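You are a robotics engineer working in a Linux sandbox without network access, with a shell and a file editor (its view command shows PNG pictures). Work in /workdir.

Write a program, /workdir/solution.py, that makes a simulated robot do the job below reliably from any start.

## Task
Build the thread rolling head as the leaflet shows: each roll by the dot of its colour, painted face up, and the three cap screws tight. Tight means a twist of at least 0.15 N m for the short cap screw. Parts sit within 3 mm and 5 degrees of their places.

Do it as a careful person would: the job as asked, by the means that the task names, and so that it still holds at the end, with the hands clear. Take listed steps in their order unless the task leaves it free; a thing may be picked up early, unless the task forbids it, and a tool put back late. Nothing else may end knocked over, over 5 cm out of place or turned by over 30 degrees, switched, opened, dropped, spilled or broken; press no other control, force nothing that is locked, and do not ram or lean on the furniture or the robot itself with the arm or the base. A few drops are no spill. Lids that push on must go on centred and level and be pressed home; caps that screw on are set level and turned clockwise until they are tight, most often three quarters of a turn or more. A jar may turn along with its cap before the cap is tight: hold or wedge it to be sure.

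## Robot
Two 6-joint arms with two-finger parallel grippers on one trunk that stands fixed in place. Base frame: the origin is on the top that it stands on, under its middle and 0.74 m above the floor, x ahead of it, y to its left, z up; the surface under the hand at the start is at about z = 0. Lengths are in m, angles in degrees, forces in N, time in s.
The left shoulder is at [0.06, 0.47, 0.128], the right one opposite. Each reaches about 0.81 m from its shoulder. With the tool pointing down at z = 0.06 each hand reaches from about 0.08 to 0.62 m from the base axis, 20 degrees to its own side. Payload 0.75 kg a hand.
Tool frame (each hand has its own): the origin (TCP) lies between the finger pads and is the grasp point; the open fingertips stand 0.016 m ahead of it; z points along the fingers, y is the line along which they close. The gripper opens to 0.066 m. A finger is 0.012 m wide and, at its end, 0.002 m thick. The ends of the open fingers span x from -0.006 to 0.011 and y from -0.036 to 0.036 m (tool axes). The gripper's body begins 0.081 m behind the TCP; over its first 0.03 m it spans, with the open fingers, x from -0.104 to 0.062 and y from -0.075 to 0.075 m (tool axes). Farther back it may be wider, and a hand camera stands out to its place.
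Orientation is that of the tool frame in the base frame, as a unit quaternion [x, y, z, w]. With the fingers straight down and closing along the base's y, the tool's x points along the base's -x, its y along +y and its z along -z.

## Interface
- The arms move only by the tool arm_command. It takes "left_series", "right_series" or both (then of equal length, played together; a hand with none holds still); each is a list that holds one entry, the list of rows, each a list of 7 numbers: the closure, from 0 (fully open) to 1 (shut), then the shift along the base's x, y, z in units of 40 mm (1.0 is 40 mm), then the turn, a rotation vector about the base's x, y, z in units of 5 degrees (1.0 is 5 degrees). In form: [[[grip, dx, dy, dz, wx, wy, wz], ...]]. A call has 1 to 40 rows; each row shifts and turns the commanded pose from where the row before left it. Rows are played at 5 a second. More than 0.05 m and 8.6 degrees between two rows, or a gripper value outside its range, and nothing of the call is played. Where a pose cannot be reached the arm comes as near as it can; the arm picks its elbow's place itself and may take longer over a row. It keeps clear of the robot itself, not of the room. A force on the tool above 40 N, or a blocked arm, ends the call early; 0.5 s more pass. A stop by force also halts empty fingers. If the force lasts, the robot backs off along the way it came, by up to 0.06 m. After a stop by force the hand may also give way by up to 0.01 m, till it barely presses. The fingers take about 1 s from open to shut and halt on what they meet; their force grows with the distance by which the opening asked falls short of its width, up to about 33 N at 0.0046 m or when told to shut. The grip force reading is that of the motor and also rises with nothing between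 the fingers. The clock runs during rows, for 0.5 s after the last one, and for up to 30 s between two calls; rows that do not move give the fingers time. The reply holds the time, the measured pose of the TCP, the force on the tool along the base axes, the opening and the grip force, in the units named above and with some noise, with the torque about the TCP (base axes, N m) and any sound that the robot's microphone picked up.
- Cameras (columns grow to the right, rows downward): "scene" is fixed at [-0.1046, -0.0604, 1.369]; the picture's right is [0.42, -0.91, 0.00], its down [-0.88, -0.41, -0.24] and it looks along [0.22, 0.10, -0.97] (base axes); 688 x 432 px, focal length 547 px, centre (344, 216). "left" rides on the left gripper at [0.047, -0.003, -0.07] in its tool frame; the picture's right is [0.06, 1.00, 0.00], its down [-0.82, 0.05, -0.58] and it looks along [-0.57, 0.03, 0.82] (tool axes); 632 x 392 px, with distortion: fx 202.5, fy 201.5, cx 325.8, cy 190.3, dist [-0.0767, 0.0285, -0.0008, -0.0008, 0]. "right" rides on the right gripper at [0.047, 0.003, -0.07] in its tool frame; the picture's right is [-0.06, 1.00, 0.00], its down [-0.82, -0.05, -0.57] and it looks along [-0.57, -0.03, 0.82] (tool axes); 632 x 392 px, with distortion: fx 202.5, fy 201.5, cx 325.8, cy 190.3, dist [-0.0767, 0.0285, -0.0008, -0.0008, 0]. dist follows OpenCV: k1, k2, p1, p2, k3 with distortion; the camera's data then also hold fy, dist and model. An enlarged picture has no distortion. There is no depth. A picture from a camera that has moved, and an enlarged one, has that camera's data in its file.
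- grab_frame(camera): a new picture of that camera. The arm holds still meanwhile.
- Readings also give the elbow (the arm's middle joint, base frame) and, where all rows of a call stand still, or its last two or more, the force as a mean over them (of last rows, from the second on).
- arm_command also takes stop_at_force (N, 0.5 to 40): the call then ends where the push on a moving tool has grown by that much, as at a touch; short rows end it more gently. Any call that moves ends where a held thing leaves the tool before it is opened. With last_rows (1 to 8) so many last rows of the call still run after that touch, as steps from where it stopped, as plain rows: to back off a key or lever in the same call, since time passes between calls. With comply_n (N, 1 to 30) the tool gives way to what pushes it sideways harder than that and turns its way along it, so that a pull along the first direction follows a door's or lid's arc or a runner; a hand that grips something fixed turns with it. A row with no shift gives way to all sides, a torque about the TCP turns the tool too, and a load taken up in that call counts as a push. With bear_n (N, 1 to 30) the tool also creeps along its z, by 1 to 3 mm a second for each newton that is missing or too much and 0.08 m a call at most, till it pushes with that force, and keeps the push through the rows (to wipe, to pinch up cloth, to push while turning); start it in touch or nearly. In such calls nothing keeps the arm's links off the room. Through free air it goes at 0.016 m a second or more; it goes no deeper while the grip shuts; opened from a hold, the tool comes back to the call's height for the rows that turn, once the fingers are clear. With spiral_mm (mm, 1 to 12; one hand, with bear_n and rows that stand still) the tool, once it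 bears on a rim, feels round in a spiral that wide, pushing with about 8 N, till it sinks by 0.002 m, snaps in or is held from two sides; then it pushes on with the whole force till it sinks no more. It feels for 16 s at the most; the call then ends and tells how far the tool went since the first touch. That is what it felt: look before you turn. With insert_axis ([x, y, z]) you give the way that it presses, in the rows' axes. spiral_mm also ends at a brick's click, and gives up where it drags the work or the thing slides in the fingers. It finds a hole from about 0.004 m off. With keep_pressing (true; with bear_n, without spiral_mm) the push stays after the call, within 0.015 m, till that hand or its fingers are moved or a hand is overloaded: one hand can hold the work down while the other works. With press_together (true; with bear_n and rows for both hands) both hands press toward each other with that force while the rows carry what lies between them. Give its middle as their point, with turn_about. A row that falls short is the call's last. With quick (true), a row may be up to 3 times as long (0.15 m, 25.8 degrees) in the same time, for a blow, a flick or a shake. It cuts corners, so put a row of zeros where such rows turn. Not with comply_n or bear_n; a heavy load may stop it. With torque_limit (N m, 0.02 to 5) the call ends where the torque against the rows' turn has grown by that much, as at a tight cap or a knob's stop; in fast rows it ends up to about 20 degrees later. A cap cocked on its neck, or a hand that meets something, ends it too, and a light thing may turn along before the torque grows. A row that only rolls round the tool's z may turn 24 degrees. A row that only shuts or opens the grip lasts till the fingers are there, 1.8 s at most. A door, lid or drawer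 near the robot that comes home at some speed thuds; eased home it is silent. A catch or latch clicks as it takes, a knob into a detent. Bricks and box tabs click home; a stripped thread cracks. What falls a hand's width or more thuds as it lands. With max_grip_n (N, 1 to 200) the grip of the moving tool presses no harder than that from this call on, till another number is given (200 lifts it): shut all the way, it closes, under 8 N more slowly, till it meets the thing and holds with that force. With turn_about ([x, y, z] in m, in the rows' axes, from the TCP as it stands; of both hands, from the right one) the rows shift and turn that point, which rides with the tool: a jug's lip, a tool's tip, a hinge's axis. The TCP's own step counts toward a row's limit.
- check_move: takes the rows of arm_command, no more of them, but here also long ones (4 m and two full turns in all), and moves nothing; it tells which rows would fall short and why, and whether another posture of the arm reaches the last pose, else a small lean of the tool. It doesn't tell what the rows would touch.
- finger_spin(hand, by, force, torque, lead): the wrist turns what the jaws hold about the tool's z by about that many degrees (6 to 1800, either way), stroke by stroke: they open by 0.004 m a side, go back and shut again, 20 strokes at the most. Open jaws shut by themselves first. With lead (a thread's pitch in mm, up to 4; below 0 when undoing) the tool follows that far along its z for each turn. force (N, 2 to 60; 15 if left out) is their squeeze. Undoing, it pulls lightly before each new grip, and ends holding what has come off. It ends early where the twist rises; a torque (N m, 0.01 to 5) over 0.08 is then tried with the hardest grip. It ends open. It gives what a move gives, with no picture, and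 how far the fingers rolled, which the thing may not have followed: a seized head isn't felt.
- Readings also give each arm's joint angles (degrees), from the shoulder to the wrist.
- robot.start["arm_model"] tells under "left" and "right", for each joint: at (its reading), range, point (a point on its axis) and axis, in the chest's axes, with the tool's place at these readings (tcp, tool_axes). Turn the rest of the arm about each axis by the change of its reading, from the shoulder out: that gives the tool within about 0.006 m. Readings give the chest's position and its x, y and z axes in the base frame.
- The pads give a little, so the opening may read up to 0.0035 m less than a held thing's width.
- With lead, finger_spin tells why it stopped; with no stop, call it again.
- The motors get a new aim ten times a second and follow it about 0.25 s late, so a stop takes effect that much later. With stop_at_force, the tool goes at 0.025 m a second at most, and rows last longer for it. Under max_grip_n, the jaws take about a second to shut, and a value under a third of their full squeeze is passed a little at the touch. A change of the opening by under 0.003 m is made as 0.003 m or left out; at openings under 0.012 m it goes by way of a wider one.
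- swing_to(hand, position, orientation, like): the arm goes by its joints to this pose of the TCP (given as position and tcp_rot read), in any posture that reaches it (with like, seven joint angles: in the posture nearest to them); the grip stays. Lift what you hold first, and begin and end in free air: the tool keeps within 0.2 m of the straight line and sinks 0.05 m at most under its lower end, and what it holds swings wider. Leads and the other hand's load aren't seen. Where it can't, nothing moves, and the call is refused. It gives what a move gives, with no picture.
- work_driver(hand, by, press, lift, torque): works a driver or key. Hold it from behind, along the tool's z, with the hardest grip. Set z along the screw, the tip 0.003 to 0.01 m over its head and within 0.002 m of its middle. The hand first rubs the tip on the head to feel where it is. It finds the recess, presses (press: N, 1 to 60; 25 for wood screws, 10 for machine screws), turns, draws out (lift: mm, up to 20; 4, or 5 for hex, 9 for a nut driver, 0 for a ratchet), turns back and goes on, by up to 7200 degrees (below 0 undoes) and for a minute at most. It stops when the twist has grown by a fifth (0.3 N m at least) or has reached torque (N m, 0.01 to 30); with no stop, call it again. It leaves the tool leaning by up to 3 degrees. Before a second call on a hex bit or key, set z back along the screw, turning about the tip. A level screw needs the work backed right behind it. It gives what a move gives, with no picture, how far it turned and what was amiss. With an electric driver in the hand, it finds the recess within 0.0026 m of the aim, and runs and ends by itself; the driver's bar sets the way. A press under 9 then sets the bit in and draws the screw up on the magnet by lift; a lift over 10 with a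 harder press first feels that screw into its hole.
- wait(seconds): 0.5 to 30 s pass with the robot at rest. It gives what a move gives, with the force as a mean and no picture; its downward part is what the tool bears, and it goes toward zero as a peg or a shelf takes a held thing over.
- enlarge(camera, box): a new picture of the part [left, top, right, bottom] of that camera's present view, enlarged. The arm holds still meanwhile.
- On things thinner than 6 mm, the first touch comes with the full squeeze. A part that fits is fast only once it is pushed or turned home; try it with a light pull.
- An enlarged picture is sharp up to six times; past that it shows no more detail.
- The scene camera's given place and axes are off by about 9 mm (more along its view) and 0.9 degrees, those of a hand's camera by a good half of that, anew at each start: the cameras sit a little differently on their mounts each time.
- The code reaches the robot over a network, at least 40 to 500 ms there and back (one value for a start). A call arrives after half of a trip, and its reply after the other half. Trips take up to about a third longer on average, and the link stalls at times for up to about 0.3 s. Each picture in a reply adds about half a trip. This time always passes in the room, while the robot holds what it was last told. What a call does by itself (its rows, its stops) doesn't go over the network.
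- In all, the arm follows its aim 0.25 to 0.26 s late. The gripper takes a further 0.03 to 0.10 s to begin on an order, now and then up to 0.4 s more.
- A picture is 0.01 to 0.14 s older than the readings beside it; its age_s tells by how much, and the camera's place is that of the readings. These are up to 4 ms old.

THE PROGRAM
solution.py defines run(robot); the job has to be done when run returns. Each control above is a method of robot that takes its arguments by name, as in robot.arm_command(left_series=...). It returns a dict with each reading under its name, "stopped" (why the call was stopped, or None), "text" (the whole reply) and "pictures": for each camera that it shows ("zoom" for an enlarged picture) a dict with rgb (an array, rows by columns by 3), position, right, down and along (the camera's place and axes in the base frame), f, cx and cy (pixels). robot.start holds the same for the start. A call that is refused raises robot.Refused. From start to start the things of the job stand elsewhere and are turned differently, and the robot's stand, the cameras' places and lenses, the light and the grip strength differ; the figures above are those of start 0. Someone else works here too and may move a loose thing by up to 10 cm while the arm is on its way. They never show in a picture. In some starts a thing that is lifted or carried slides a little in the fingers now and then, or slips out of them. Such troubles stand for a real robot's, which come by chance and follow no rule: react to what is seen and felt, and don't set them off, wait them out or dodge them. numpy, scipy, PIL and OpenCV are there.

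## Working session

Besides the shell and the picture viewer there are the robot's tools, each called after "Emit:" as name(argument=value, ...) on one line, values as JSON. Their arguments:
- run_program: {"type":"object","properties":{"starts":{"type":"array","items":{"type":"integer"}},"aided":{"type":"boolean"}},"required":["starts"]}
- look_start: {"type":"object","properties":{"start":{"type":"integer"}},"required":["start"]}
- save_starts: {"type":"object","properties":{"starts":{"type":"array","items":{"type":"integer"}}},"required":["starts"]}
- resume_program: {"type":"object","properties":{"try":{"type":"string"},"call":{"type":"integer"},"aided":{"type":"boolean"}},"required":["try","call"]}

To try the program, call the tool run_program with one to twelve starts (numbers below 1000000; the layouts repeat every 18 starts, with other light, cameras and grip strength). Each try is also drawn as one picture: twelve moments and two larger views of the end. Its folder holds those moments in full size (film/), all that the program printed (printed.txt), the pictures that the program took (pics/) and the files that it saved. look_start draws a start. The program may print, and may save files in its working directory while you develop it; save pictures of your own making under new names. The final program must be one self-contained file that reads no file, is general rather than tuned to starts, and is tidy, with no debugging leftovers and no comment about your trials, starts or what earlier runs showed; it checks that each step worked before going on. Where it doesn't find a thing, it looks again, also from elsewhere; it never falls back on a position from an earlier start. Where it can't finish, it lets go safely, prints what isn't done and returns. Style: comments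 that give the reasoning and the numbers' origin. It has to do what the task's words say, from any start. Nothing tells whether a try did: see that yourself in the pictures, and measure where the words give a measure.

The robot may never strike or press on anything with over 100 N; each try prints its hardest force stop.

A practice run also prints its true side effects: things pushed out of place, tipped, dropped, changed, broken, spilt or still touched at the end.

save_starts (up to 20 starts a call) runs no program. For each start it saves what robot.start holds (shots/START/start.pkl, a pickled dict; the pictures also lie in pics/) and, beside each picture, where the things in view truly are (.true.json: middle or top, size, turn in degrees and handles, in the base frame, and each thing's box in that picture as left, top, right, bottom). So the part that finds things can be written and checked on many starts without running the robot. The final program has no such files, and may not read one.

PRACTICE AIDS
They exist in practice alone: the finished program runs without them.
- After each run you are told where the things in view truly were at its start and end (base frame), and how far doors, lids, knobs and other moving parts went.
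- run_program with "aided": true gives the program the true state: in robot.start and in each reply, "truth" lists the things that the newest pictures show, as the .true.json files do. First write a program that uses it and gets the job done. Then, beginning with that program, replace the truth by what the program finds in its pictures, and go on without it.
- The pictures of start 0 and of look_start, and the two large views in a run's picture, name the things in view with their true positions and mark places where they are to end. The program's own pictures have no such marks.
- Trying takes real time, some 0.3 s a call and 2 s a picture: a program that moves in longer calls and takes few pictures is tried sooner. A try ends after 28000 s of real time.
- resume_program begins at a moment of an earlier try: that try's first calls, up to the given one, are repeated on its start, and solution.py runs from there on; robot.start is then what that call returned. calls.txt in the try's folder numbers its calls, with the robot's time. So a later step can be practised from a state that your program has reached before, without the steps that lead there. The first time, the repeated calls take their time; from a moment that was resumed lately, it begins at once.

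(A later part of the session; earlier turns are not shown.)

```bash
cd /workdir && cat src/p2*.py src/p3*.py
```

```text
# ---------------------------------------------------------------- pictures

# Colours are handled as logarithms: brightness, red over green and blue over green. Exposure and
# colour cast then only add constants, which the green mat of the bench gives away.
MAT = np.array([0.0, -0.42, -0.20])         # the mat's own colour in neutral light
ANY, BRIGHTER, DARKER = np.zeros(3), np.array([1.0, 0, 0]), np.array([-1.0, 0, 0])


def opposed(v):
    """Red, green and blue as their mean, red less green and blue less green."""
    return np.dstack([v.mean(2), v[..., 0] - v[..., 1], v[..., 2] - v[..., 1]])


class View:
    """What a hand's camera would see with the tool at some pose."""

    def __init__(self, arm, tool):
        self.arm, self.opening, self.held = arm, arm.opening, arm.held
        self.f, self.size = arm.lens["f"], np.array(VIEW)
        self.centre = self.size / 2
        self.locate(tool)

    def locate(self, tool):
        self.tool, self.camera = tool, tool * self.arm.mount
        self.fingers = [s.at(tool) for s in fingers(self.opening)]
        self.load = [s.at(tool) for s in self.held.solids] if self.held else []
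        self.margin = (1.2 if self.arm.calibrated else 9) * MM      # round the fingers

    def project(self, points):
        v = (np.asarray(points) - self.camera.p) @ self.camera.R
        return v[..., :2] / np.maximum(v[..., 2:], 1e-3) * self.f + self.centre

    def rays(self, pixels):
        v = (np.asarray(pixels, float) - self.centre) / self.f
        return unit(np.concatenate([v, np.ones_like(v[..., :1])], -1) @ self.camera.R.T)

    def on_level(self, pixels, z):
        """Where the pixels' lines of sight meet the level z."""
        rays = self.rays(pixels)
        return self.camera.p + rays * (z - self.camera.p[2]) / np.minimum(rays[..., 2:], -0.05)

    def scale(self, point):
        """Pixels per metre at a point."""
        return self.f / max((point - self.camera.p) @ self.camera.axis, 0.02)

    def sees(self, points, solids=(), past_load=False):
        """Which points are in the picture and not hidden by the hand, its load or the solids."""
        pixels = self.project(points)
        seen = np.all((pixels > 3) & (pixels < self.size - 4), -1)
        for solid in self.fingers + ([] if past_load else self.load):
            seen &= ~solid.hides(self.camera.p, points, self.margin)
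        for solid in solids:
            seen &= ~solid.hides(self.camera.p, points)
        return seen

    def visible(self, shape, pose, solids=(), past_load=False):
        """The visible edge points of a shape, and their share of its outline."""
        outline = shape.outline(pose.inverse()(self.camera.p))
        seen = self.sees(pose(outline[:, 0]), list(solids) + [s.at(pose) for s in shape.hiding], past_load)
        return outline[seen], seen.mean()


class Shot(View):
    """An enlarged picture of a hand's camera."""

    def __init__(self, picture, arm):
        self.q = arm.angles_of(picture)
        super().__init__(arm, arm.true(self.q))
        self.f, self.centre = picture["f"], np.array([picture["cx"], picture["cy"]]) - 0.5
        smooth = cv2.GaussianBlur(np.asarray(picture["rgb"], np.float32), (0, 0), 0.9) + 8
        self.size = np.array(smooth.shape[1::-1])
        self.colours = opposed(np.log(smooth))
        _, red, blue = self.balance()
        # Edges are located on plain values: in logarithms they would shift toward the dark side.
        self.plain = opposed(smooth / np.exp(np.float32([red, 0, blue])))
        self.rgb = picture["rgb"]; self.fits = []; arm.robot.shot(self)  #DBG

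    def balance(self):
        """Shift the colours so that the mat gets its own; keep the last shift if little is seen."""
        sample = self.colours[::4, ::4].reshape(-1, 3)
        known = self.arm.cast
        c = sample - (0 if known is None else known)
        wide = 0.22 if known is None else 0.10
        mat = (np.abs(c[:, 1] - MAT[1]) < wide) & (np.abs(c[:, 2] - MAT[2]) < wide) & (sample[:, 0] > 3.9)
        if mat.mean() > 0.1:
            shift = np.median(sample[mat], 0) - MAT
            self.arm.cast = shift if known is None else np.r_[shift[0], 0.8 * known[1:] + 0.2 * shift[1:]]
        cast = np.float32([4.8, 0, 0] if self.arm.cast is None else self.arm.cast)
        self.colours -= cast
        return cast

    def sample(self, pixels, image=None):
        pixels = np.atleast_3d(np.float32(pixels))
        return cv2.remap(self.colours if image is None else image, pixels[..., 0], pixels[..., 1],
                         cv2.INTER_LINEAR, borderMode=cv2.BORDER_REPLICATE)

    def share(self, paint, points, solids=(), past_load=False):
        """The share of the points in view that have this colour; NaN if hardly any are in view."""
        seen = self.sees(points, solids, past_load)
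        if seen.mean() < 0.25:
            return np.nan
        return is_paint(paint, self.sample(self.project(points[seen])[None])[0]).mean()

    def mask(self, paint):
        """The pixels of one colour, but for those on the hand and its load."""
        free = np.ones(self.size[::-1], np.uint8)
        for solid in self.fingers + self.load:
            front = solid.corners[(solid.corners - self.camera.p) @ self.camera.axis > 0.015]
            hull = cv2.convexHull(np.clip(self.project(front), -9000, 9000).astype(np.int32))
            cv2.fillConvexPoly(free, hull, 0)
        free = cv2.distanceTransform(free, cv2.DIST_L2, 3) > self.scale(self.tool.p) * self.margin
        return is_paint(paint, self.colours) & free

    def blobs(self, mask, z, least, most):
        """Connected patches of a mask, as they would lie on the level z, if their area (mm^2) fits."""
        count, labels, stats, _ = cv2.connectedComponentsWithStats(mask.astype(np.uint8))
        found = []
        for i in np.flatnonzero(stats[1:, 4] >= 12) + 1:
            x, y, w, h, _ = stats[i]
            pixels = np.argwhere(labels[y:y + h, x:x + w] == i)[:, ::-1] + (x, y)
            points = self.on_level(pixels, z)
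            depth = (points - self.camera.p) @ self.camera.axis
            areas = depth**3 / self.f**2 / max(self.camera.p[2] - z, 0.01) / MM**2
            if least <= areas.sum() <= most:
                found.append(Blob(points, areas, pixels))
        return found


class Blob:
    def __init__(self, points, areas, pixels):
        self.points, self.pixels, self.area = points, pixels, areas.sum()
        self.centre = areas @ points / self.area
        spread, axes = np.linalg.eigh(np.cov(points[:, :2].T, aweights=areas))
        self.width, self.length = np.sqrt(12 * np.maximum(spread, 0))   # of a rectangle that wide
        self.yaw = np.arctan2(axes[1, 1], axes[0, 1])


def is_paint(paint, colours):
    """The colour classes, with brightness counted from the mat's."""
    light, red, blue = np.moveaxis(colours, -1, 0)
    if paint == "red":
        return (red > 0.5) & (red - blue > 0.5) & (blue > -0.5) & (light > -0.9)
    if paint == "yellow":
        return (blue < -0.5) & (red > -0.03) & (red < 0.55) & (light > -0.6)
    if paint == "blue":
        return (blue > 0.27) & (blue - red > 0.55) & (light > -0.8)
    if paint == "grey":
        return (np.abs(red) < 0.2) & (blue > -0.14) & (blue < 0.22) & (light > -0.6)
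    if paint == "pale":
        return (np.abs(red) < 0.2) & (blue > -0.14) & (blue < 0.22) & (light > -0.1)
    if paint == "black":
        return light < -0.7
    return (np.abs(red - MAT[1]) < 0.17) & (np.abs(blue - MAT[2]) < 0.14) & (light > -0.7)


# ---------------------------------------------------------------- fitting shapes to edges
# An outline is an array of edge points, each of four rows: place, tangent, outward direction and
# the change of colour to expect on the way out (zero: any).

def circle(radius, z, centre=(0, 0), change=ANY, count=24):
    """A level circle, in mm."""
    a = (np.arange(count) + 0.5) * 2 * np.pi / count
    out = heading(a)
    return np.stack([(radius * out + (centre[0], centre[1], z)) * MM, heading(a + np.pi / 2), out,
                     np.broadcast_to(change, out.shape)], 1)


def stretch(a, b, out, change=ANY, count=8):
    """A straight edge, in mm."""
    a, b = np.array(a, float), np.array(b, float)
    places = (a + ((np.arange(count) + 0.5) / count)[:, None] * (b - a)) * MM
    return np.stack(np.broadcast_arrays(places, unit(b - a), unit(out), change), 1)


def polygon(corners, z, change=ANY, spacing=4.0):
    """A level polygon with its corners counter-clockwise, in mm."""
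    corners = np.c_[corners, np.full(len(corners), z)]
    return np.vstack([stretch(a, b, np.cross(b - a, EZ), change, int(length(b - a) / spacing) + 1)
                      for a, b in zip(corners, np.roll(corners, -1, 0))])


def silhouette(profile, eye, change=ANY):
    """The contour that a turned part shows to an eye (in m, in the part's frame). The profile
    lists radius and height (in mm) from the middle of its underside to the middle of its top."""
    profile, eye, edges = np.array(profile, float), eye / MM, []
    steps = unit(np.diff(profile, axis=0))
    for (r, z), before, after in zip(profile[1:], steps, steps[1:]):
        if before[0] * after[1] <= before[1] * after[0]:
            continue                                    # a hollow corner shows no contour
        ring = circle(r, z, change=change, count=int(3 * r) + 12)
        normals = [dz * ring[:, 2] - dr * EZ for dr, dz in (before, after)]
        faces = [np.sum(n * (eye - ring[:, 0] / MM), 1) > 0 for n in normals]
        ring[:, 2] = unit(normals[0] + normals[1])
        edges.append(ring[faces[0] != faces[1]])
    for (r, z0), (r1, z1) in zip(profile, profile[1:]):
        if r == r1 and r < length(eye[:2]):
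            sides = heading(np.arctan2(eye[1], eye[0]) + np.array([1, -1]) * np.arccos(r / length(eye[:2])))
            count = int((z1 - z0) / 1.5 * length(unit(eye)[:2])) + 1
            edges += [stretch(r * s + z0 * EZ, r * s + z1 * EZ, s, change, count) for s in sides]
    return np.vstack(edges)


def trace(shot, pose, outline):
    """An outline's pixels and their outward normals."""
    points = pose(outline[:, 0])
    pixels = shot.project(points)
    along, out = (shot.project(points + 1e-4 * outline[:, k] @ pose.R.T) - pixels for k in (1, 2))
    normals = unit(along[:, ::-1] * (1, -1))
    return pixels, normals * np.where(np.sum(normals * out, 1) < 0, -1, 1)[:, None]


def steepness(shot, pixels, normals, changes, offsets):
    """How fast the colour changes as expected at offsets along the normals, per pixel and as a
    share of the brightness there."""
    line = pixels[:, None] + offsets[:, None] * normals[:, None]
    ahead, behind = (shot.sample(line + side * normals[:, None], shot.plain) for side in (1, -1))
    change = (ahead - behind) / (ahead + behind)[..., :1].mean(1, keepdims=True)
    return np.where(changes.any(1)[:, None], np.einsum("ijk,ik->ij", change, changes), length(change))


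EDGE = 0.022        # a change per pixel that stands well clear of the pictures' grain


def best_shift(shot, pose, outline, reach):
    """The pose shifted across the line of sight, by up to reach, to where most edges agree."""
    pixels, normals = trace(shot, pose, outline)
    scale = shot.scale(pose(outline[:, 0].mean(0)))
    step = max(1.5, reach * scale / 16)
    grid = np.arange(-reach * scale, reach * scale + step / 2, step)
    shifts = np.stack(np.meshgrid(grid, grid), -1).reshape(-1, 2)
    blurred = cv2.GaussianBlur(shot.colours, (0, 0), step / 2)
    places = pixels + shifts[:, None]
    change = shot.sample(places + normals * step, blurred) - shot.sample(places - normals * step, blurred)
    changes = outline[:, 3]
    strength = np.where(changes.any(1), np.sum(change * changes, -1), length(change))
    votes = np.clip(strength, -0.1, 0.3).mean(1) * (1 - 0.1 * length(shifts) / (reach * scale))
    return shifts[np.argmax(votes)]


def fit(shot, shape, start, sigma, reach=2 * MM, search=0.0, solids=(), in_hand=False):
    """Move a shape from the pose start until its outline lies on the picture's edges.

    sigma says how far it may stray along and about the base's axes (in hand: the tool's). reach
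    is how far off an edge may be at first, search how far to look for the shape as a whole before
    that. The solids may hide pieces of it.
    """
    sigma, pivot = np.asarray(sigma, float), start(shape.middle)
    axes = shot.tool.R if in_hand else np.eye(3)

    def placed(x):
        R = turn(axes @ x[3:])
        return Pose(pivot + axes @ x[:3] + R @ (start.p - pivot), R @ start.R)

    def misses(x):
        return np.sum((shot.project(placed(x)(outline[:, 0])) - targets) * normals, 1)

    def improved(x, weights, soft):
        """One Gauss-Newton step toward the targets; misses above soft (px) count for little."""
        base = misses(x)
        J = np.stack([(misses(x + 1e-5 * e) - base) / 1e-5 for e in np.eye(6)], 1)
        step = np.zeros(6)
        for k in range(4):
            w = weights / (1 + ((base + J @ step) / (soft * (2 if k == 0 else 1)))**2) / max(soft, 1)**2
            step = -np.linalg.solve(J.T @ (J * w[:, None]) + np.diag(sigma**-2), J.T @ (w * base) + x / sigma**2)
        return x + step

    x, scale = np.zeros(6), shot.scale(pivot)
    for width in [0] * bool(search) + list(np.geomspace(max(reach * scale, 2.5), max(0.4 * MM * scale, 2.0), 4)):
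        outline, seen = shot.visible(shape, placed(x), solids, in_hand)
        if len(outline) < 8:
            return Thing(shape, start, 0.0, seen)
        pixels, normals = trace(shot, placed(x), outline)
        if not width:
            targets = pixels + best_shift(shot, start, outline, search)
            x = improved(x, 1e3, 30)
            continue
        # Each edge point goes for the steepest change near it, located between the samples.
        offsets = np.arange(-width, width + 0.25, 0.5)
        steep = steepness(shot, pixels, normals, outline[:, 3], offsets)
        peak = (steep[:, 1:-1] >= steep[:, :-2]) & (steep[:, 1:-1] >= steep[:, 2:])
        liking = np.sqrt(np.maximum(steep[:, 1:-1], 0)) * peak * np.exp(-0.5 * (offsets[1:-1] / width)**2)
        k, i = np.argmax(liking, 1) + 1, np.arange(len(outline))
        a, b, c = steep[i, k - 1], steep[i, k], steep[i, k + 1]
        offset = offsets[k] + 0.5 * np.clip(0.5 * (a - c) / np.minimum(a - 2 * b + c, -1e-9), -1, 1)
        weights = np.clip(b / EDGE - 0.4, 0, 1) * peak[i, k - 1]
        targets = pixels + offset[:, None] * normals
        x = improved(x, weights, width / 3)
    good = weights * (np.abs(misses(x)) < max(1.0, 0.3 * MM * scale))
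    shot.fits.append((shot.project(placed(x)(outline[:, 0])), good))  #DBG
    return Thing(shape, placed(x), good.mean(), seen, scale, outline[good > 0.5, 0])


# ---------------------------------------------------------------- shapes
# Sizes are in mm, measured on close pictures. Each part's frame has its origin in the middle of
# its underside and z up, as the part sits in the finished head.

def taper(*sections):
    """A solid through rectangles, each given as z, (x from, to), (y from, to), in mm."""
    return Solid(np.array([(x, y, z) for z, xs, ys in sections for x in xs for y in ys]) * MM)


# The hand in the tool frame. The fingers close in toward their tips, so that is where they pinch.
FINGER = taper((16, (-2, 9), (0, 2.5)), (-35, (-24, 24), (4, 24)), (-52, (-30, 28), (6, 28)),
               (-81, (-22, 22), (8, 28)))
PINCH = np.array([3.0, 0, 13]) * MM
HAND = [brick((-24, 24), (-75, 75), (-111, -79)),           # the rail
        brick((20, 64), (-12, 12), (-90, -64)),             # the camera
        brick((-110, -20), (-26, 26), (-140, -88)),         # the housing opposite it
        drum(38, -240, -110, count=8)]                      # the wrist


def fingers(opening):
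    return [FINGER.at(Pose(side * opening / 2 * EY, np.diag([1, side, 1]))) for side in (1, -1)]


class Shape:
    """What a kind of thing looks like and what room it takes.

    top and under are the edges on its upper and lower faces, profile is that of a turned part
    (contour: how its colour differs from the mat's), and hiding are solids that may hide its own
    edges. A part to be handled has the width that the fingers grip, at the height grip.
    """

    def __init__(self, name, solids, top=(), under=(), profile=None, contour=ANY, hiding=(), width=0, grip=0):
        self.name, self.solids, self.hiding = name, list(solids), list(hiding)
        self.top, self.under = (np.vstack([np.zeros((0, 4, 3)), *edges]) for edges in (top, under))
        self.profile, self.contour = profile, contour
        self.width, self.grip = width * MM, grip * MM * EZ
        self.corners = np.vstack([s.corners for s in self.solids])
        self.height = self.corners[:, 2].max()
        self.middle = self.height / 2 * EZ

    def outline(self, eye):
        edges = [self.top[self.top[:, 0, 2] < eye[2]], self.under[self.under[:, 0, 2] > eye[2]]]
        return np.vstack(edges + ([silhouette(self.profile, eye, self.contour)] if self.profile else []))

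    @cached_property
    def skin(self):
        return np.vstack([s.skin(5 * MM) for s in self.solids])


class Thing:
    """A shape at a pose. If it comes from a picture, proof are the points of its outline that lie
    on real edges, support is their share of the visible ones, seen the share that is visible, and
    scale the pixels per metre."""

    def __init__(self, shape, pose, support=0.0, seen=0.0, scale=0.0, proof=np.zeros((0, 3))):
        self.shape, self.pose, self.support, self.seen, self.proof = shape, pose, support, seen, proof
        self.quality = support**2 * seen * scale
        self.centre = pose(shape.middle)

    @cached_property
    def solids(self):
        return [s.at(self.pose) for s in self.shape.solids]

    @cached_property
    def obstacles(self):
        """Its solids down to the bench: what is clear of these can go straight up."""
        return [s.with_shadow() for s in self.solids]


BODY_TOP, POST_TOP = 34.0, 69.2
JOURNAL, SPINDLE_LENGTH, RING_HEIGHT, ROLL_HEIGHT, PLATE_TOP, SHANK = 13.0, 61.0, 8.5, 26.0, 8.0, 20.0
BLOCK_TOP, BLOCK_FLOOR = 22.0, 5.0
THIRDS = np.arange(3) * 2 * np.pi / 3
PAINTS = ("red", "blue", "yellow")      # the dots, counter-clockwise from the body's x
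DOTS, SEATS, POSTS = (r * heading(THIRDS)[:, :2] for r in (49, 28, -45))
# The way from grey or green toward each colour: brightness, red less green, blue less green.
TOWARD = {"red": unit([0, 1, 0.1]), "blue": unit([0, -0.3, 1]), "yellow": unit([0.3, 0.4, -0.9]),
          "grey": unit([0, 0.9, 0.4])}

BODY = Shape("body", [drum(57, 0, BODY_TOP)] + [drum(7.7, BODY_TOP, POST_TOP, c) for c in POSTS],
             top=[circle(55.85, BODY_TOP, count=72), circle(12.8, BODY_TOP, change=BRIGHTER)]
             + [circle(6.0, BODY_TOP, c, -TOWARD[paint]) for c, paint in zip(DOTS, PAINTS)]
             + [circle(6.05, BODY_TOP, c, BRIGHTER) for c in SEATS]
             + [circle(r, POST_TOP, c, change) for c in POSTS for r, change in ((7.5, DARKER), (4.85, BRIGHTER))],
             hiding=[drum(8, BODY_TOP, POST_TOP - 1, c) for c in POSTS])

SPINDLE = Shape("spindle", [drum(7, JOURNAL, 48), drum(5, 0, SPINDLE_LENGTH)],
                top=[circle(3.8, SPINDLE_LENGTH)], under=[circle(3.8, 0)],
                profile=[(0, 0), (3.8, 0), (4.9, 1.1), (4.9, 13), (6.2, 13), (6.9, 13.7), (6.9, 47.3), (6.2, 48),
                         (4.9, 48), (4.9, 59.9), (3.8, 61), (0, 61)],
                hiding=[drum(6.7, 14, 47), drum(4.7, 1.5, 59.5)], width=13.8, grip=35)

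RING = Shape("ring", [drum(13, 0, RING_HEIGHT)],
             top=[circle(12.5, RING_HEIGHT, change=-TOWARD["yellow"], count=40),
                  circle(8.0, RING_HEIGHT, change=TOWARD["yellow"], count=40)],
             width=25.8, grip=5.5)

ROLLS = [Shape(paint + " roll", [drum(18, 0, ROLL_HEIGHT)],
               top=[circle(15.45, ROLL_HEIGHT, change=-TOWARD[paint], count=48),
                    circle(8.5, ROLL_HEIGHT, change=TOWARD[paint], count=40)],
               under=[circle(7.2, 0, change=BRIGHTER, count=40)],
               profile=[(0, 0), (15.6, 0), (17.9, 2.5), (17.9, 23.5), (15.6, 26), (0, 26)],
               contour=-TOWARD["grey"], width=35.8, grip=17) for paint in PAINTS]

# A flat corner beside each spindle's hole, a blunt one round each screw's.
PLATE_CORNERS = np.array([(about(EZ, a + b) @ (x, y, 0))[:2] for a in THIRDS for b, x, y in
                          ((0, 40.1, 0), (np.pi / 3, 53.9, -6), (np.pi / 3, 55.55, 0), (np.pi / 3, 53.9, 6))])
PLATE = Shape("plate", [Solid(np.array([(*c, z) for c in PLATE_CORNERS for z in (0, PLATE_TOP)]) * MM),
                        drum(18.2, PLATE_TOP, 22)],
              top=[polygon(PLATE_CORNERS, PLATE_TOP, DARKER)] + [circle(4.75, PLATE_TOP, c, BRIGHTER) for c in POSTS]
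              + [circle(5.45, PLATE_TOP, c, BRIGHTER) for c in SEATS],
              profile=[(0, PLATE_TOP), (18.1, PLATE_TOP), (18.1, 22), (0, 22)], contour=BRIGHTER,
              hiding=[drum(17.6, PLATE_TOP + 0.5, 21.5)], width=36.2, grip=15.5)

SCREW = Shape("screw", [drum(6.6, SHANK, 28), drum(4, 0, SHANK)],
              profile=[(0, 0), (2.4, 0), (3.75, 1.5), (3.75, 20), (6.1, 20), (6.45, 20.3), (6.45, 27.6), (6.05, 28),
                       (0, 28)],
              contour=BRIGHTER, hiding=[drum(6.2, 20.4, 27.5), drum(3.5, 1.5, 20)], width=12.9, grip=24)


def block(name, half, holes, more=()):
    """A block with clipped corners, 44 mm wide; holes are its places for parts, along its x."""
    corners = [(half, -19), (half, 19), (half - 3, 22), (3 - half, 22),
               (-half, 19), (-half, -19), (3 - half, -22), (half - 3, -22)]
    shape = Shape(name, [brick((-half, half), (-22, 22), (0, BLOCK_TOP)), *more], [polygon(corners, BLOCK_TOP, DARKER)])
    shape.half, shape.holes = half * MM, [Pose(np.array([x, 0, BLOCK_FLOOR]) * MM) for x in holes]
    return shape


SPINDLE_BLOCK = block("spindle block", 65.8, (-44, 0, 44))
# The hex key stands in a tube at the +x end, its handle across the block; it may lean a little.
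KEY = np.array([66, 0, 116]) * MM
SCREW_BLOCK = block("screw block", 87.8, (-66, -22, 22),
                    [drum(8, BLOCK_TOP, 105, (66, 0)), brick((54, 78), (-39, 39), (104, 126))])
# The leaflet leans back from its front edge (along y) on a stand.
LEAFLET = Shape("leaflet", [taper((0, (-3, 200), (-225, 225)), (3, (-3, 200), (-225, 225)), (260, (170, 200), (-225, 225)))])
# Until the bench has been seen, anything up to the key's height may stand anywhere on it, and the
# leaflet right behind that.
UNSEEN = Shape("unseen", [brick((-200, 900), (-900, 900), (0, 130)),
                          taper((0, (430, 900), (-900, 900)), (400, (690, 900), (-900, 900)))])
# The robot's own trunk, and the stand of either arm.
TRUNK = Shape("trunk", [drum(62, 0, 600, count=8)])
STAND = Shape("arm's stand", [drum(112, 0, 15, count=12), drum(75, 0, 130, count=8)])


def resting(shape, place, yaw=0.0, tilt=0.0):
    """The pose of a shape that rests on the bench with its middle over place, its top tilted
    toward yaw."""
    R = about(EZ, yaw) @ about(EY, tilt)
    middle = R @ shape.middle
    return Pose((place[0] - middle[0], place[1] - middle[1], -(shape.corners @ R[2]).min()), R)


SCREW_TILT = 81 * DEG       # a lying screw rests on the rim of its head and on its tip
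```

```bash
cd /workdir && cat src/p4*.py src/p5*.py src/p6*.py
```

```text
# ---------------------------------------------------------------- finding things in a picture
# Colour patches propose places; a thing counts as found where its outline then fits the edges.

ON_BENCH = (0.02, 0.02, 1.0 * MM, 0.15 * DEG, 0.15 * DEG, 0.3)      # how a resting thing may stray
AT_LEVEL = (0.02, 0.02, 0.15 * MM, 0.1 * DEG, 0.1 * DEG, 0.3)       # one too small to tell its distance
ANYHOW = (0.02, 0.02, 0.02, 0.1, 0.1, 0.1)


def best_of(things, least_support, least_seen=0.3):
    """The best supported of some fits as a list of one, or an empty list."""
    things = [t for t in things if t.support >= least_support and t.seen >= least_seen]
    return sorted(things, key=lambda t: t.support * t.seen**0.3)[-1:]


def refit(shot, shape, pose, sigma, reach, solids=()):
    """A coarse fit and a fine one after it."""
    coarse = fit(shot, shape, pose, sigma, reach, solids=solids)
    if sigma is not ANYHOW:         # the second fit must not stray from the level any farther
        coarse.pose.p[2] = pose.p[2]
    return fit(shot, shape, coarse.pose, sigma, 1.5 * MM, solids=solids) if coarse.support > 0.12 else coarse


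def find_body(shot, shape=BODY, rolls=0):
    """The body by any two of its coloured marks: the dots, and the rolls that it carries."""
    marks = [[(np.r_[dot, BODY_TOP] * MM, 45, 200)] for dot in DOTS]
    for i in range(rolls):
        marks[i].append((np.r_[SEATS[i], BODY_TOP + RING_HEIGHT + ROLL_HEIGHT] * MM, 300, 750))
    seen = [[(mark, blob.centre) for mark, least, most in own for blob in shot.blobs(shot.mask(paint), mark[2], least, most)]
            for paint, own in zip(PAINTS, marks)]
    found = []
    for first, second in itertools.combinations(seen, 2):
        for (mark_a, a), (mark_b, b) in itertools.product(first, second):
            model, apart = (mark_b - mark_a)[:2], (b - a)[:2]
            size = length(model) / length(apart)
            if abs(size - 1) > 0.17:
                continue
            R = about(EZ, np.arctan2(*apart[::-1]) - np.arctan2(*model[::-1]))
            middle = (a + b) / 2
            if not shot.arm.calibrated:             # the marks' spacing tells the distance better
                middle = shot.camera.p + (middle - shot.camera.p) * size
            pose = Pose(middle - R @ (mark_a + mark_b) / 2, R)
            found.append(refit(shot, shape, pose, ON_BENCH if shot.arm.calibrated else ANYHOW, 5 * MM))
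    return best_of(found, 0.55)


def find_annuli(shot, shape, paint, area):
    """Rings and upright rolls, by their coloured faces of that area (mm^2)."""
    found = []
    for blob in shot.blobs(shot.mask(paint), shape.height, 0.5 * area, 1.9 * area):
        thing = refit(shot, shape, resting(shape, blob.centre), ON_BENCH, 4 * MM)
        face = thing.pose(rim(shape.width * 0.37, shape.height))
        if shot.share(paint, face) > 0.7:
            found += best_of([thing], 0.52, 0.5)
    return found


def find_plate(shot):
    """The plate by its black boss amid pale metal; its turn is found by trying."""
    found = []
    for blob in shot.blobs(shot.mask("black"), 17 * MM, 300, 2200):
        around = blob.centre * (1, 1, 0) + rim(31 * MM, PLATE_TOP * MM, count=24)
        if shot.share("pale", around) > 0.35:
            found += [refit(shot, PLATE, resting(PLATE, blob.centre, yaw * DEG), ON_BENCH, 6 * MM)
                      for yaw in range(0, 120, 15)]
    return best_of(found, 0.55, 0.45)


def find_lying_screws(shot):
    found = []
    for blob in shot.blobs(shot.mask("black"), 5 * MM, 130, 600):
        if 20 * MM < blob.length < 48 * MM and shot.share("mat", blob.centre + rim(21 * MM, 0, count=24)) > 0.5:
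            found += best_of([refit(shot, SCREW, resting(SCREW, blob.centre, blob.yaw + back, SCREW_TILT), AT_LEVEL, 3 * MM)
                              for back in (0, np.pi)], 0.55, 0.7)
    return found


def find_blocks(shot):
    """Both blocks, by their pale tops. The spindle block must show both its ends; the screw block
    one end, and the key's yellow handle over the other."""
    found = []
    # Strips narrower than a spindle are dropped, or they would join a block to what is behind it.
    size = int(12 * MM * shot.f / shot.camera.p[2]) | 1
    pale = cv2.morphologyEx(shot.mask("pale").astype(np.uint8), cv2.MORPH_OPEN, np.ones((size, size)))
    for blob in shot.blobs(pale, BLOCK_TOP * MM, 2000, 14000):
        if not (blob.length > 0.08 and 0.025 < blob.width < 0.075):
            continue
        fits = []
        for shape, yaw, side in itertools.product((SPINDLE_BLOCK, SCREW_BLOCK), blob.yaw + np.array([0, np.pi]), (0, 12 * MM)):
            along = heading(yaw)
            end = np.percentile((blob.points - blob.centre) @ along, 0.5) + side    # the patch may take in a side
            thing = refit(shot, shape, resting(shape, blob.centre + (end + shape.half) * along, yaw), ON_BENCH, 8 * MM)
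            ends = [np.sum(way * thing.proof[:, 0] > shape.half - 0.1 * MM) >= 5 for way in (-1, 1)]
            handle = thing.pose(KEY + np.outer(np.linspace(-0.025, 0.025, 9), EY))
            if ends[0] and (ends[1] if shape is SPINDLE_BLOCK else shot.share("yellow", handle) > 0.5):
                fits.append(thing)
        found += best_of(fits, 0.6, 0.7)
    return found


def find_standing(shot, holder):
    """The spindles or screws that stand in a block's holes."""
    shape = SPINDLE if holder.shape is SPINDLE_BLOCK else SCREW
    fits = [fit(shot, shape, holder.pose * hole, (1 * MM, 1 * MM) + AT_LEVEL[2:], 2.5 * MM, solids=holder.solids)
            for hole in holder.shape.holes]
    return [thing for thing in fits if thing.support > 0.55 and thing.seen > 0.25]


def find_leaflet(shots):
    """The leaflet by its front edge: the longest straight line, about across the bench, at which
    the mat turns to paper. It stands behind the parts, more than 0.42 m out."""
    x, y = np.meshgrid(np.arange(0.42, 0.68, 2 * MM), np.arange(-0.4, 0.6, 5 * MM), indexing="ij")
    grid, edge = np.dstack([x, y, 0 * x]), np.zeros(x.shape, bool)
    for shot in shots:
        colours = shot.sample(shot.project(grid))
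        seen = shot.sees(grid.reshape(-1, 3)).reshape(x.shape)
        mat, paper = (is_paint(paint, colours) & seen for paint in ("mat", "pale"))
        edge[4:-4] |= mat[:-8] & paper[5:-3] & ~paper[4:-4] & ~mat[8:]
    points, lines = grid[edge], []
    for yaw in np.arange(-20, 20) * DEG:
        for distance in np.arange(0.40, 0.70, 2 * MM):
            lines.append((np.abs(points @ heading(yaw) - distance) < 4 * MM, yaw, distance))
    on, yaw, distance = max(lines, key=lambda line: line[0].sum())
    if on.sum() < 30:
        return []
    across = np.percentile(points[on] @ heading(yaw + np.pi / 2), (1, 99))
    # Where less than its width was seen, it may stand either way from that.
    return [Thing(LEAFLET, flat(0, 0, 0, yaw) * flat(distance, middle), 1, 1, 1)
            for middle in (across[0] + 0.21, across[1] - 0.21)]


def find_loose(shot):
    """All the parts and blocks on the bench that a picture shows."""
    found = find_annuli(shot, RING, "yellow", 290) + find_plate(shot) + find_lying_screws(shot) + find_blocks(shot)
    for shape, paint in zip(ROLLS, PAINTS):
        found += find_annuli(shot, shape, paint, 520)
    return found


# ---------------------------------------------------------------- what is where

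FINGER_SKIN = FINGER.skin(5 * MM)
HAND_SKIN = np.vstack([solid.skin(16 * MM) for solid in HAND])
FAR = 30 * MM           # gaps wider than this are all the same
PARTS = [SPINDLE] * 3 + [RING] * 3 + ROLLS + [PLATE] + [SCREW] * 3      # in the leaflet's order


def hand_points(opening, load=None):
    """Points on the hand and its load in the tool frame, and the gap that each must keep: little
    at the fingertips, which are placed exactly, more where the hand's shape is only roughly known."""
    finger = FINGER_SKIN + opening / 2 * EY
    points = np.vstack([finger, finger * (1, -1, 1), HAND_SKIN] + ([load.pose(load.shape.skin)] if load else []))
    return points, np.interp(points[:, 2], (-0.08, -0.03, TIP), (8 * MM, 1.5 * MM, 1 * MM))


def seat(shape, i):
    """The pose of a part in the finished head, at the i-th spindle or post, in the body's frame."""
    place, z = {SPINDLE: (SEATS[i], BODY_TOP - JOURNAL), RING: (SEATS[i], BODY_TOP), PLATE: ((0, 0), POST_TOP),
                SCREW: (POSTS[i], POST_TOP + PLATE_TOP - SHANK)}.get(shape, (SEATS[i], BODY_TOP + RING_HEIGHT))
    return Pose(np.r_[place, z] * MM)


class Bench:
    """The things on the bench as they were last seen, and the head as far as it is built."""

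    def __init__(self, arms):
        self.fixed = [Thing(TRUNK, Pose())] + [Thing(STAND, flat(*arm.shoulder[:2])) for arm in arms]
        self.arms, self.things = arms, [Thing(UNSEEN, Pose())]
        self.head = None
        self.mounted = {}       # (shape, i): the part, in the body's frame

    def all_of(self, shape):
        return [thing for thing in self.things if thing.shape is shape]

    def missing(self):
        """The names of the things that must be on the bench but have not been seen."""
        wanted = PARTS + [SPINDLE_BLOCK, SCREW_BLOCK, LEAFLET]
        known = [thing.shape for thing in self.things + [*self.mounted.values(), *(a.held for a in self.arms)] if thing]
        return sorted({s.name for s in wanted if known.count(s) < wanted.count(s)}) + ["body"] * (not self.head)

    def note(self, thing):
        """Take in a sighting; of two sightings of one thing the better stays."""
        same = [t for t in self.all_of(thing.shape) if length(t.centre - thing.centre) < 12 * MM]
        if all(t.quality < thing.quality for t in same):
            self.things = [t for t in self.things if t not in same] + [thing]

    def swap(self, old, new=None):
        self.things = [t for t in self.things if t is not old] + ([new] if new else [])

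    def head_shape(self):
        """The body with what it carries. These parts have play, so only its own edges are used."""
        solids = [solid for part in self.mounted.values() for solid in part.solids]
        edges = BODY.top
        for solid in solids:
            edges = edges[solid.gap(edges[:, 0] + 0.5 * MM * EZ) > 0]
        return Shape("head", BODY.solids + solids, [edges], hiding=BODY.hiding + solids)

    def mount(self, key, pose=None):
        """Count a part as on the head, at a pose in the body's frame; with none, as not on it."""
        self.mounted.pop(key, None)
        if pose:
            self.mounted[key] = Thing(key[0], pose)
        self.head = Thing(self.head_shape(), self.head.pose)

    def solids_near(self, thing):
        """What might hide pieces of a thing."""
        others = [t for t in self.things + [self.head] if t and t is not thing and t.shape.name != "unseen"]
        return [solid for t in others if 2 * MM < length(t.centre - thing.centre) < 0.16 for solid in t.solids]

    def room(self, p, R, hand, but=None):
        """For tool poses (n, 3) and (n, 3, 3): how much farther than it must the hand stays from
        the bench and from all the things but one."""
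        points, reserve = hand
        at = (points @ np.swapaxes(R, 1, 2) + p[:, None]).reshape(-1, 3)
        gaps = np.minimum(at[:, 2], FAR)
        for thing in self.fixed + self.things + [self.head]:
            if thing is None or thing is but:
                continue
            corners = thing.pose(thing.shape.corners)
            low, high = corners.min(0) - FAR, corners.max(0) + FAR
            near = np.flatnonzero((at[:, 2] < high[2]) & (at[:, 0] > low[0]) & (at[:, 0] < high[0])
                                  & (at[:, 1] > low[1]) & (at[:, 1] < high[1]))
            for solid in thing.obstacles if len(near) else ():
                gaps[near] = np.minimum(gaps[near], solid.gap(at[near]))
        return (gaps.reshape(len(p), len(points)) - reserve).min(1, initial=FAR)


# ---------------------------------------------------------------- choosing poses and ways

RISE = 65 * MM                  # the hand comes and goes straight up and down by at least this
TO_TAKE, TO_LET_GO = 10 * MM, 6 * MM        # how much wider than a part the fingers open
CLEAR = 12 * MM                 # kept from everything in fast moves, which cut corners
LOOK = unit([-0.15, 0, 1])      # the middle of what the camera sees past the fingers, in the tool frame
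SPINS = np.arange(24) * 15 * DEG


def costs(bench, arm, p, R, hand, but=None):
    """What speaks against each of the tool poses for taking or leaving a part; inf: impossible."""
    q = arm.solve(p, R, SPARE)
    lean = angle_between(R[:, :, 2], -EZ)
    fine = ~np.isnan(q[:, 0] + arm.solve(p + RISE * EZ, R, SPARE / 2)[:, 0]) & (lean < 62 * DEG)
    cost = np.full(len(p), np.inf)
    q, room = q[fine], bench.room(p[fine], R[fine], hand, but)
    cost[fine] = ((lean[fine] / (25 * DEG))**2 + 4 * np.maximum(1 - room / (3.5 * MM), 0) + np.where(room < 0, np.inf, 0)
                  + np.maximum(1 - room / (15 * MM), 0) + (q[:, 3] / (70 * DEG))**2 + (q[:, 5] / (140 * DEG))**4
                  + np.maximum(1 - q[:, 4] / (35 * DEG), 0) * 8 + (np.maximum(70 * DEG - q[:, 2], 0) / (12 * DEG))**2
                  + (np.maximum(q[:, 2] - 140 * DEG, 0) / (6 * DEG))**2
                  + sum(12 * np.exp(-(length(q - bad) / (15 * DEG))**2) for bad in arm.shunned))
    return cost


def lying(pose):
    return abs(pose.axis[2]) < 0.5


def grasps(bench, arm, thing):
    """The ways to take a part, the best first: each its cost, its kind and the tool's pose in the
    part's frame. Ways of one kind differ only by a turn under which the part looks the same."""
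    shape, pose = thing.shape, thing.pose
    spin, lean = (x.ravel() for x in np.meshgrid(SPINS, np.arange(-24, 24) * 7.5 * DEG))
    kinds = np.arange(len(spin)) // 24 * 24 + (np.arange(len(spin)) % 8 if shape is PLATE else 0)
    if lying(pose):                 # the fingers must close level, across it
        spin = spin + np.arctan2(pose.R[2, 1], pose.R[2, 0])
    R = pose.R @ pointing(spin, lean)
    level = (np.abs(R[:, 2, 1]) < 0.13) & (R[:, 2, 2] < -0.45)
    R, kinds = R[level], kinds[level]
    p = pose(shape.grip) - R @ PINCH
    # A low part is taken a little higher if a corner of the fingertips would touch the bench.
    p[:, 2] += np.clip(2 * MM - p[:, 2] - (FINGER.corners @ R[:, 2].T).min(0), 0, 2.5 * MM)
    cost = costs(bench, arm, p, R, hand_points(shape.width + TO_TAKE))
    return [(cost[k], kinds[k], pose.inverse() * Pose(p[k], R[k])) for k in np.argsort(cost) if cost[k] < np.inf]


def placing(bench, arm, shape, hold, target, but=None, graze=0.0):
    """The best way to leave a part, held so, at a target: its cost and the part's pose there.
    graze is how much nearer to things the hand may come than is planned for otherwise."""
    poses = [target * flat(0, 0, 0, spin) for spin in (THIRDS if shape is PLATE else SPINS)]
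    if lying(target):
        drop = [abs((pose * hold).R[2, 1]) for pose in poses]
        poses = [pose for pose, d in zip(poses, drop) if d < min(drop) + 0.05]
    tools = [pose * hold for pose in poses]
    points, reserve = hand_points(shape.width + TO_LET_GO)
    cost = costs(bench, arm, np.array([t.p for t in tools]), np.array([t.R for t in tools]),
                 (points, reserve - graze), but)
    return cost.min(), poses[np.argmin(cost)]


def transfer(bench, arm, thing, target, ways=None):
    """The best hold with which an arm can both take a part and leave it at a target: its cost and
    the tool's pose in the part's frame."""
    best, tried = (np.inf, None), set()
    for cost, kind, hold in grasps(bench, arm, thing) if ways is None else ways:
        if cost >= best[0]:
            break
        if kind not in tried:
            tried.add(kind)
            best = min(best, (cost + placing(bench, arm, thing.shape, hold, target, thing)[0], hold), key=lambda b: b[0])
    return best


def route(bench, arm, goal):
    """Rows to the pose goal: straight up as far as needed, across, and straight down."""
    hand, here = hand_points(max(arm.opening, FULL_OPENING * (1 - arm.closure)), arm.held), arm.pose
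    step = (25 if arm.held else 35) * MM

    def raised(pose, level):
        higher = [pose.shifted(up * EZ) for up in np.arange(max(level - pose.p[2], 0), 0, -0.01)]
        return next((x for x in higher if arm.reaches(x)), pose)

    if not arm.reaches(goal):
        raise Trouble("a pose is out of reach")
    for detour, level in itertools.product((False, True), (0, 0.06, 0.09, 0.12, 0.15, 0.18, 0.22, 0.26, 0.32)):
        start, end = raised(here, level), raised(goal, level)
        stops = [arm.q if start is here else arm.solve(start.p, start.R), arm.solve(end.p, end.R)]
        if detour:                  # by way of a pose over the middle of the bench
            stops.insert(1, arm.solve(np.array([0.28, arm.shoulder[1] / 2, 0.28]), pointing(0)))
        legs = list(zip(stops, stops[1:]))
        checked = np.array([stops[0]] + [q for a, b in legs for q in arm.between(a, b, 15 * MM)])
        if bench.room(*arm.tools(checked), hand).min() < CLEAR:
            continue
        try:
            return ((arm.line(start, step) if start is not here else []) + [q for a, b in legs for q in arm.between(a, b, step)]
                    + (arm.line(goal, 20 * MM, end) if end is not goal else []))
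        except Trouble:
            continue
    raise Trouble("there is no free way")


def views(bench, arm, point, distances, tilts, asides=(0,)):
    """Readings at which the camera sees a point from these distances and tilts (degrees), that far
    aside in its picture, with the hand well clear; and each one's distance and tilt."""
    yaw, way, tilt, aside, far = (x.ravel() for x in np.meshgrid(
        np.arange(12) * 30 * DEG, np.arange(8) * 45 * DEG, np.multiply(tilts, DEG), np.multiply(asides, DEG), distances))
    R = turn(heading(way) * tilt[:, None]) @ pointing(yaw, np.arcsin(LOOK[0]))
    p = point - far[:, None] * (R @ about(EX, aside) @ LOOK) - R @ arm.mount.p
    q = arm.solve(p, R, SPARE)
    fine = (np.abs(q[:, 3]) < 75 * DEG) & (q[:, 4] > 25 * DEG) & (np.abs(q[:, 5]) < 140 * DEG) & ((tilt > 0) | (way == 0))
    fine[fine] = bench.room(p[fine], R[fine], [x[::4] for x in hand_points(FULL_OPENING, arm.held)]) > 1.7 * CLEAR
    return q[fine], far[fine], tilt[fine]


def varied_views(bench, arm, point, count=8):
    """Views for the calibration: each as unlike the others as can be in its joint angles, and near."""
    q, far, _ = views(bench, arm, point, (0.17, 0.24, 0.32, 0.42), (12, 27, 42))
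    if len(q) < 10 * count:         # the point is far from this arm
        q, far, _ = views(bench, arm, point, (0.24, 0.32, 0.42, 0.52), (0, 14, 28, 42), (-30, -15, 0, 15, 30))
    if len(q) < count:
        raise Trouble(f"the {arm.name} camera cannot look at the body")
    scaled, chosen = q * (1, 1, 1, 1, 1, 0.5), [np.argmin(far)]
    while len(chosen) < count:
        chosen.append(np.argmax(length(scaled[:, None] - scaled[chosen]).min(1) / far**0.7))
    return [arm.true(x) for x in sorted(q[chosen], key=lambda x: x[5])]


def vantage(bench, arm, near):
    """A pose like near, but shifted so that the camera sees enough of the head past the load."""
    ahead = unit(near.R[:, 0] * (1, 1, 0))
    shifts = [x * ahead + y * np.cross(EZ, ahead) + z * EZ for x, y, z in
              itertools.product((0, -0.03, -0.06, 0.04), (0, -0.06, 0.06, -0.12, 0.12), (0, 0.04, 0.09))]
    poses = [near.shifted(d) for d in shifts if arm.reaches(near.shifted(d))]
    room = bench.room(np.array([x.p for x in poses]), np.array([x.R for x in poses]), hand_points(arm.opening, arm.held))

    def merit(pose):
        seen = View(arm, pose).visible(bench.head.shape, bench.head.pose)[1]
        return min(seen, 0.3) - length(pose.p - near.p)

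    return max([near] + [pose for pose, free in zip(poses, room) if free > CLEAR], key=merit)
```

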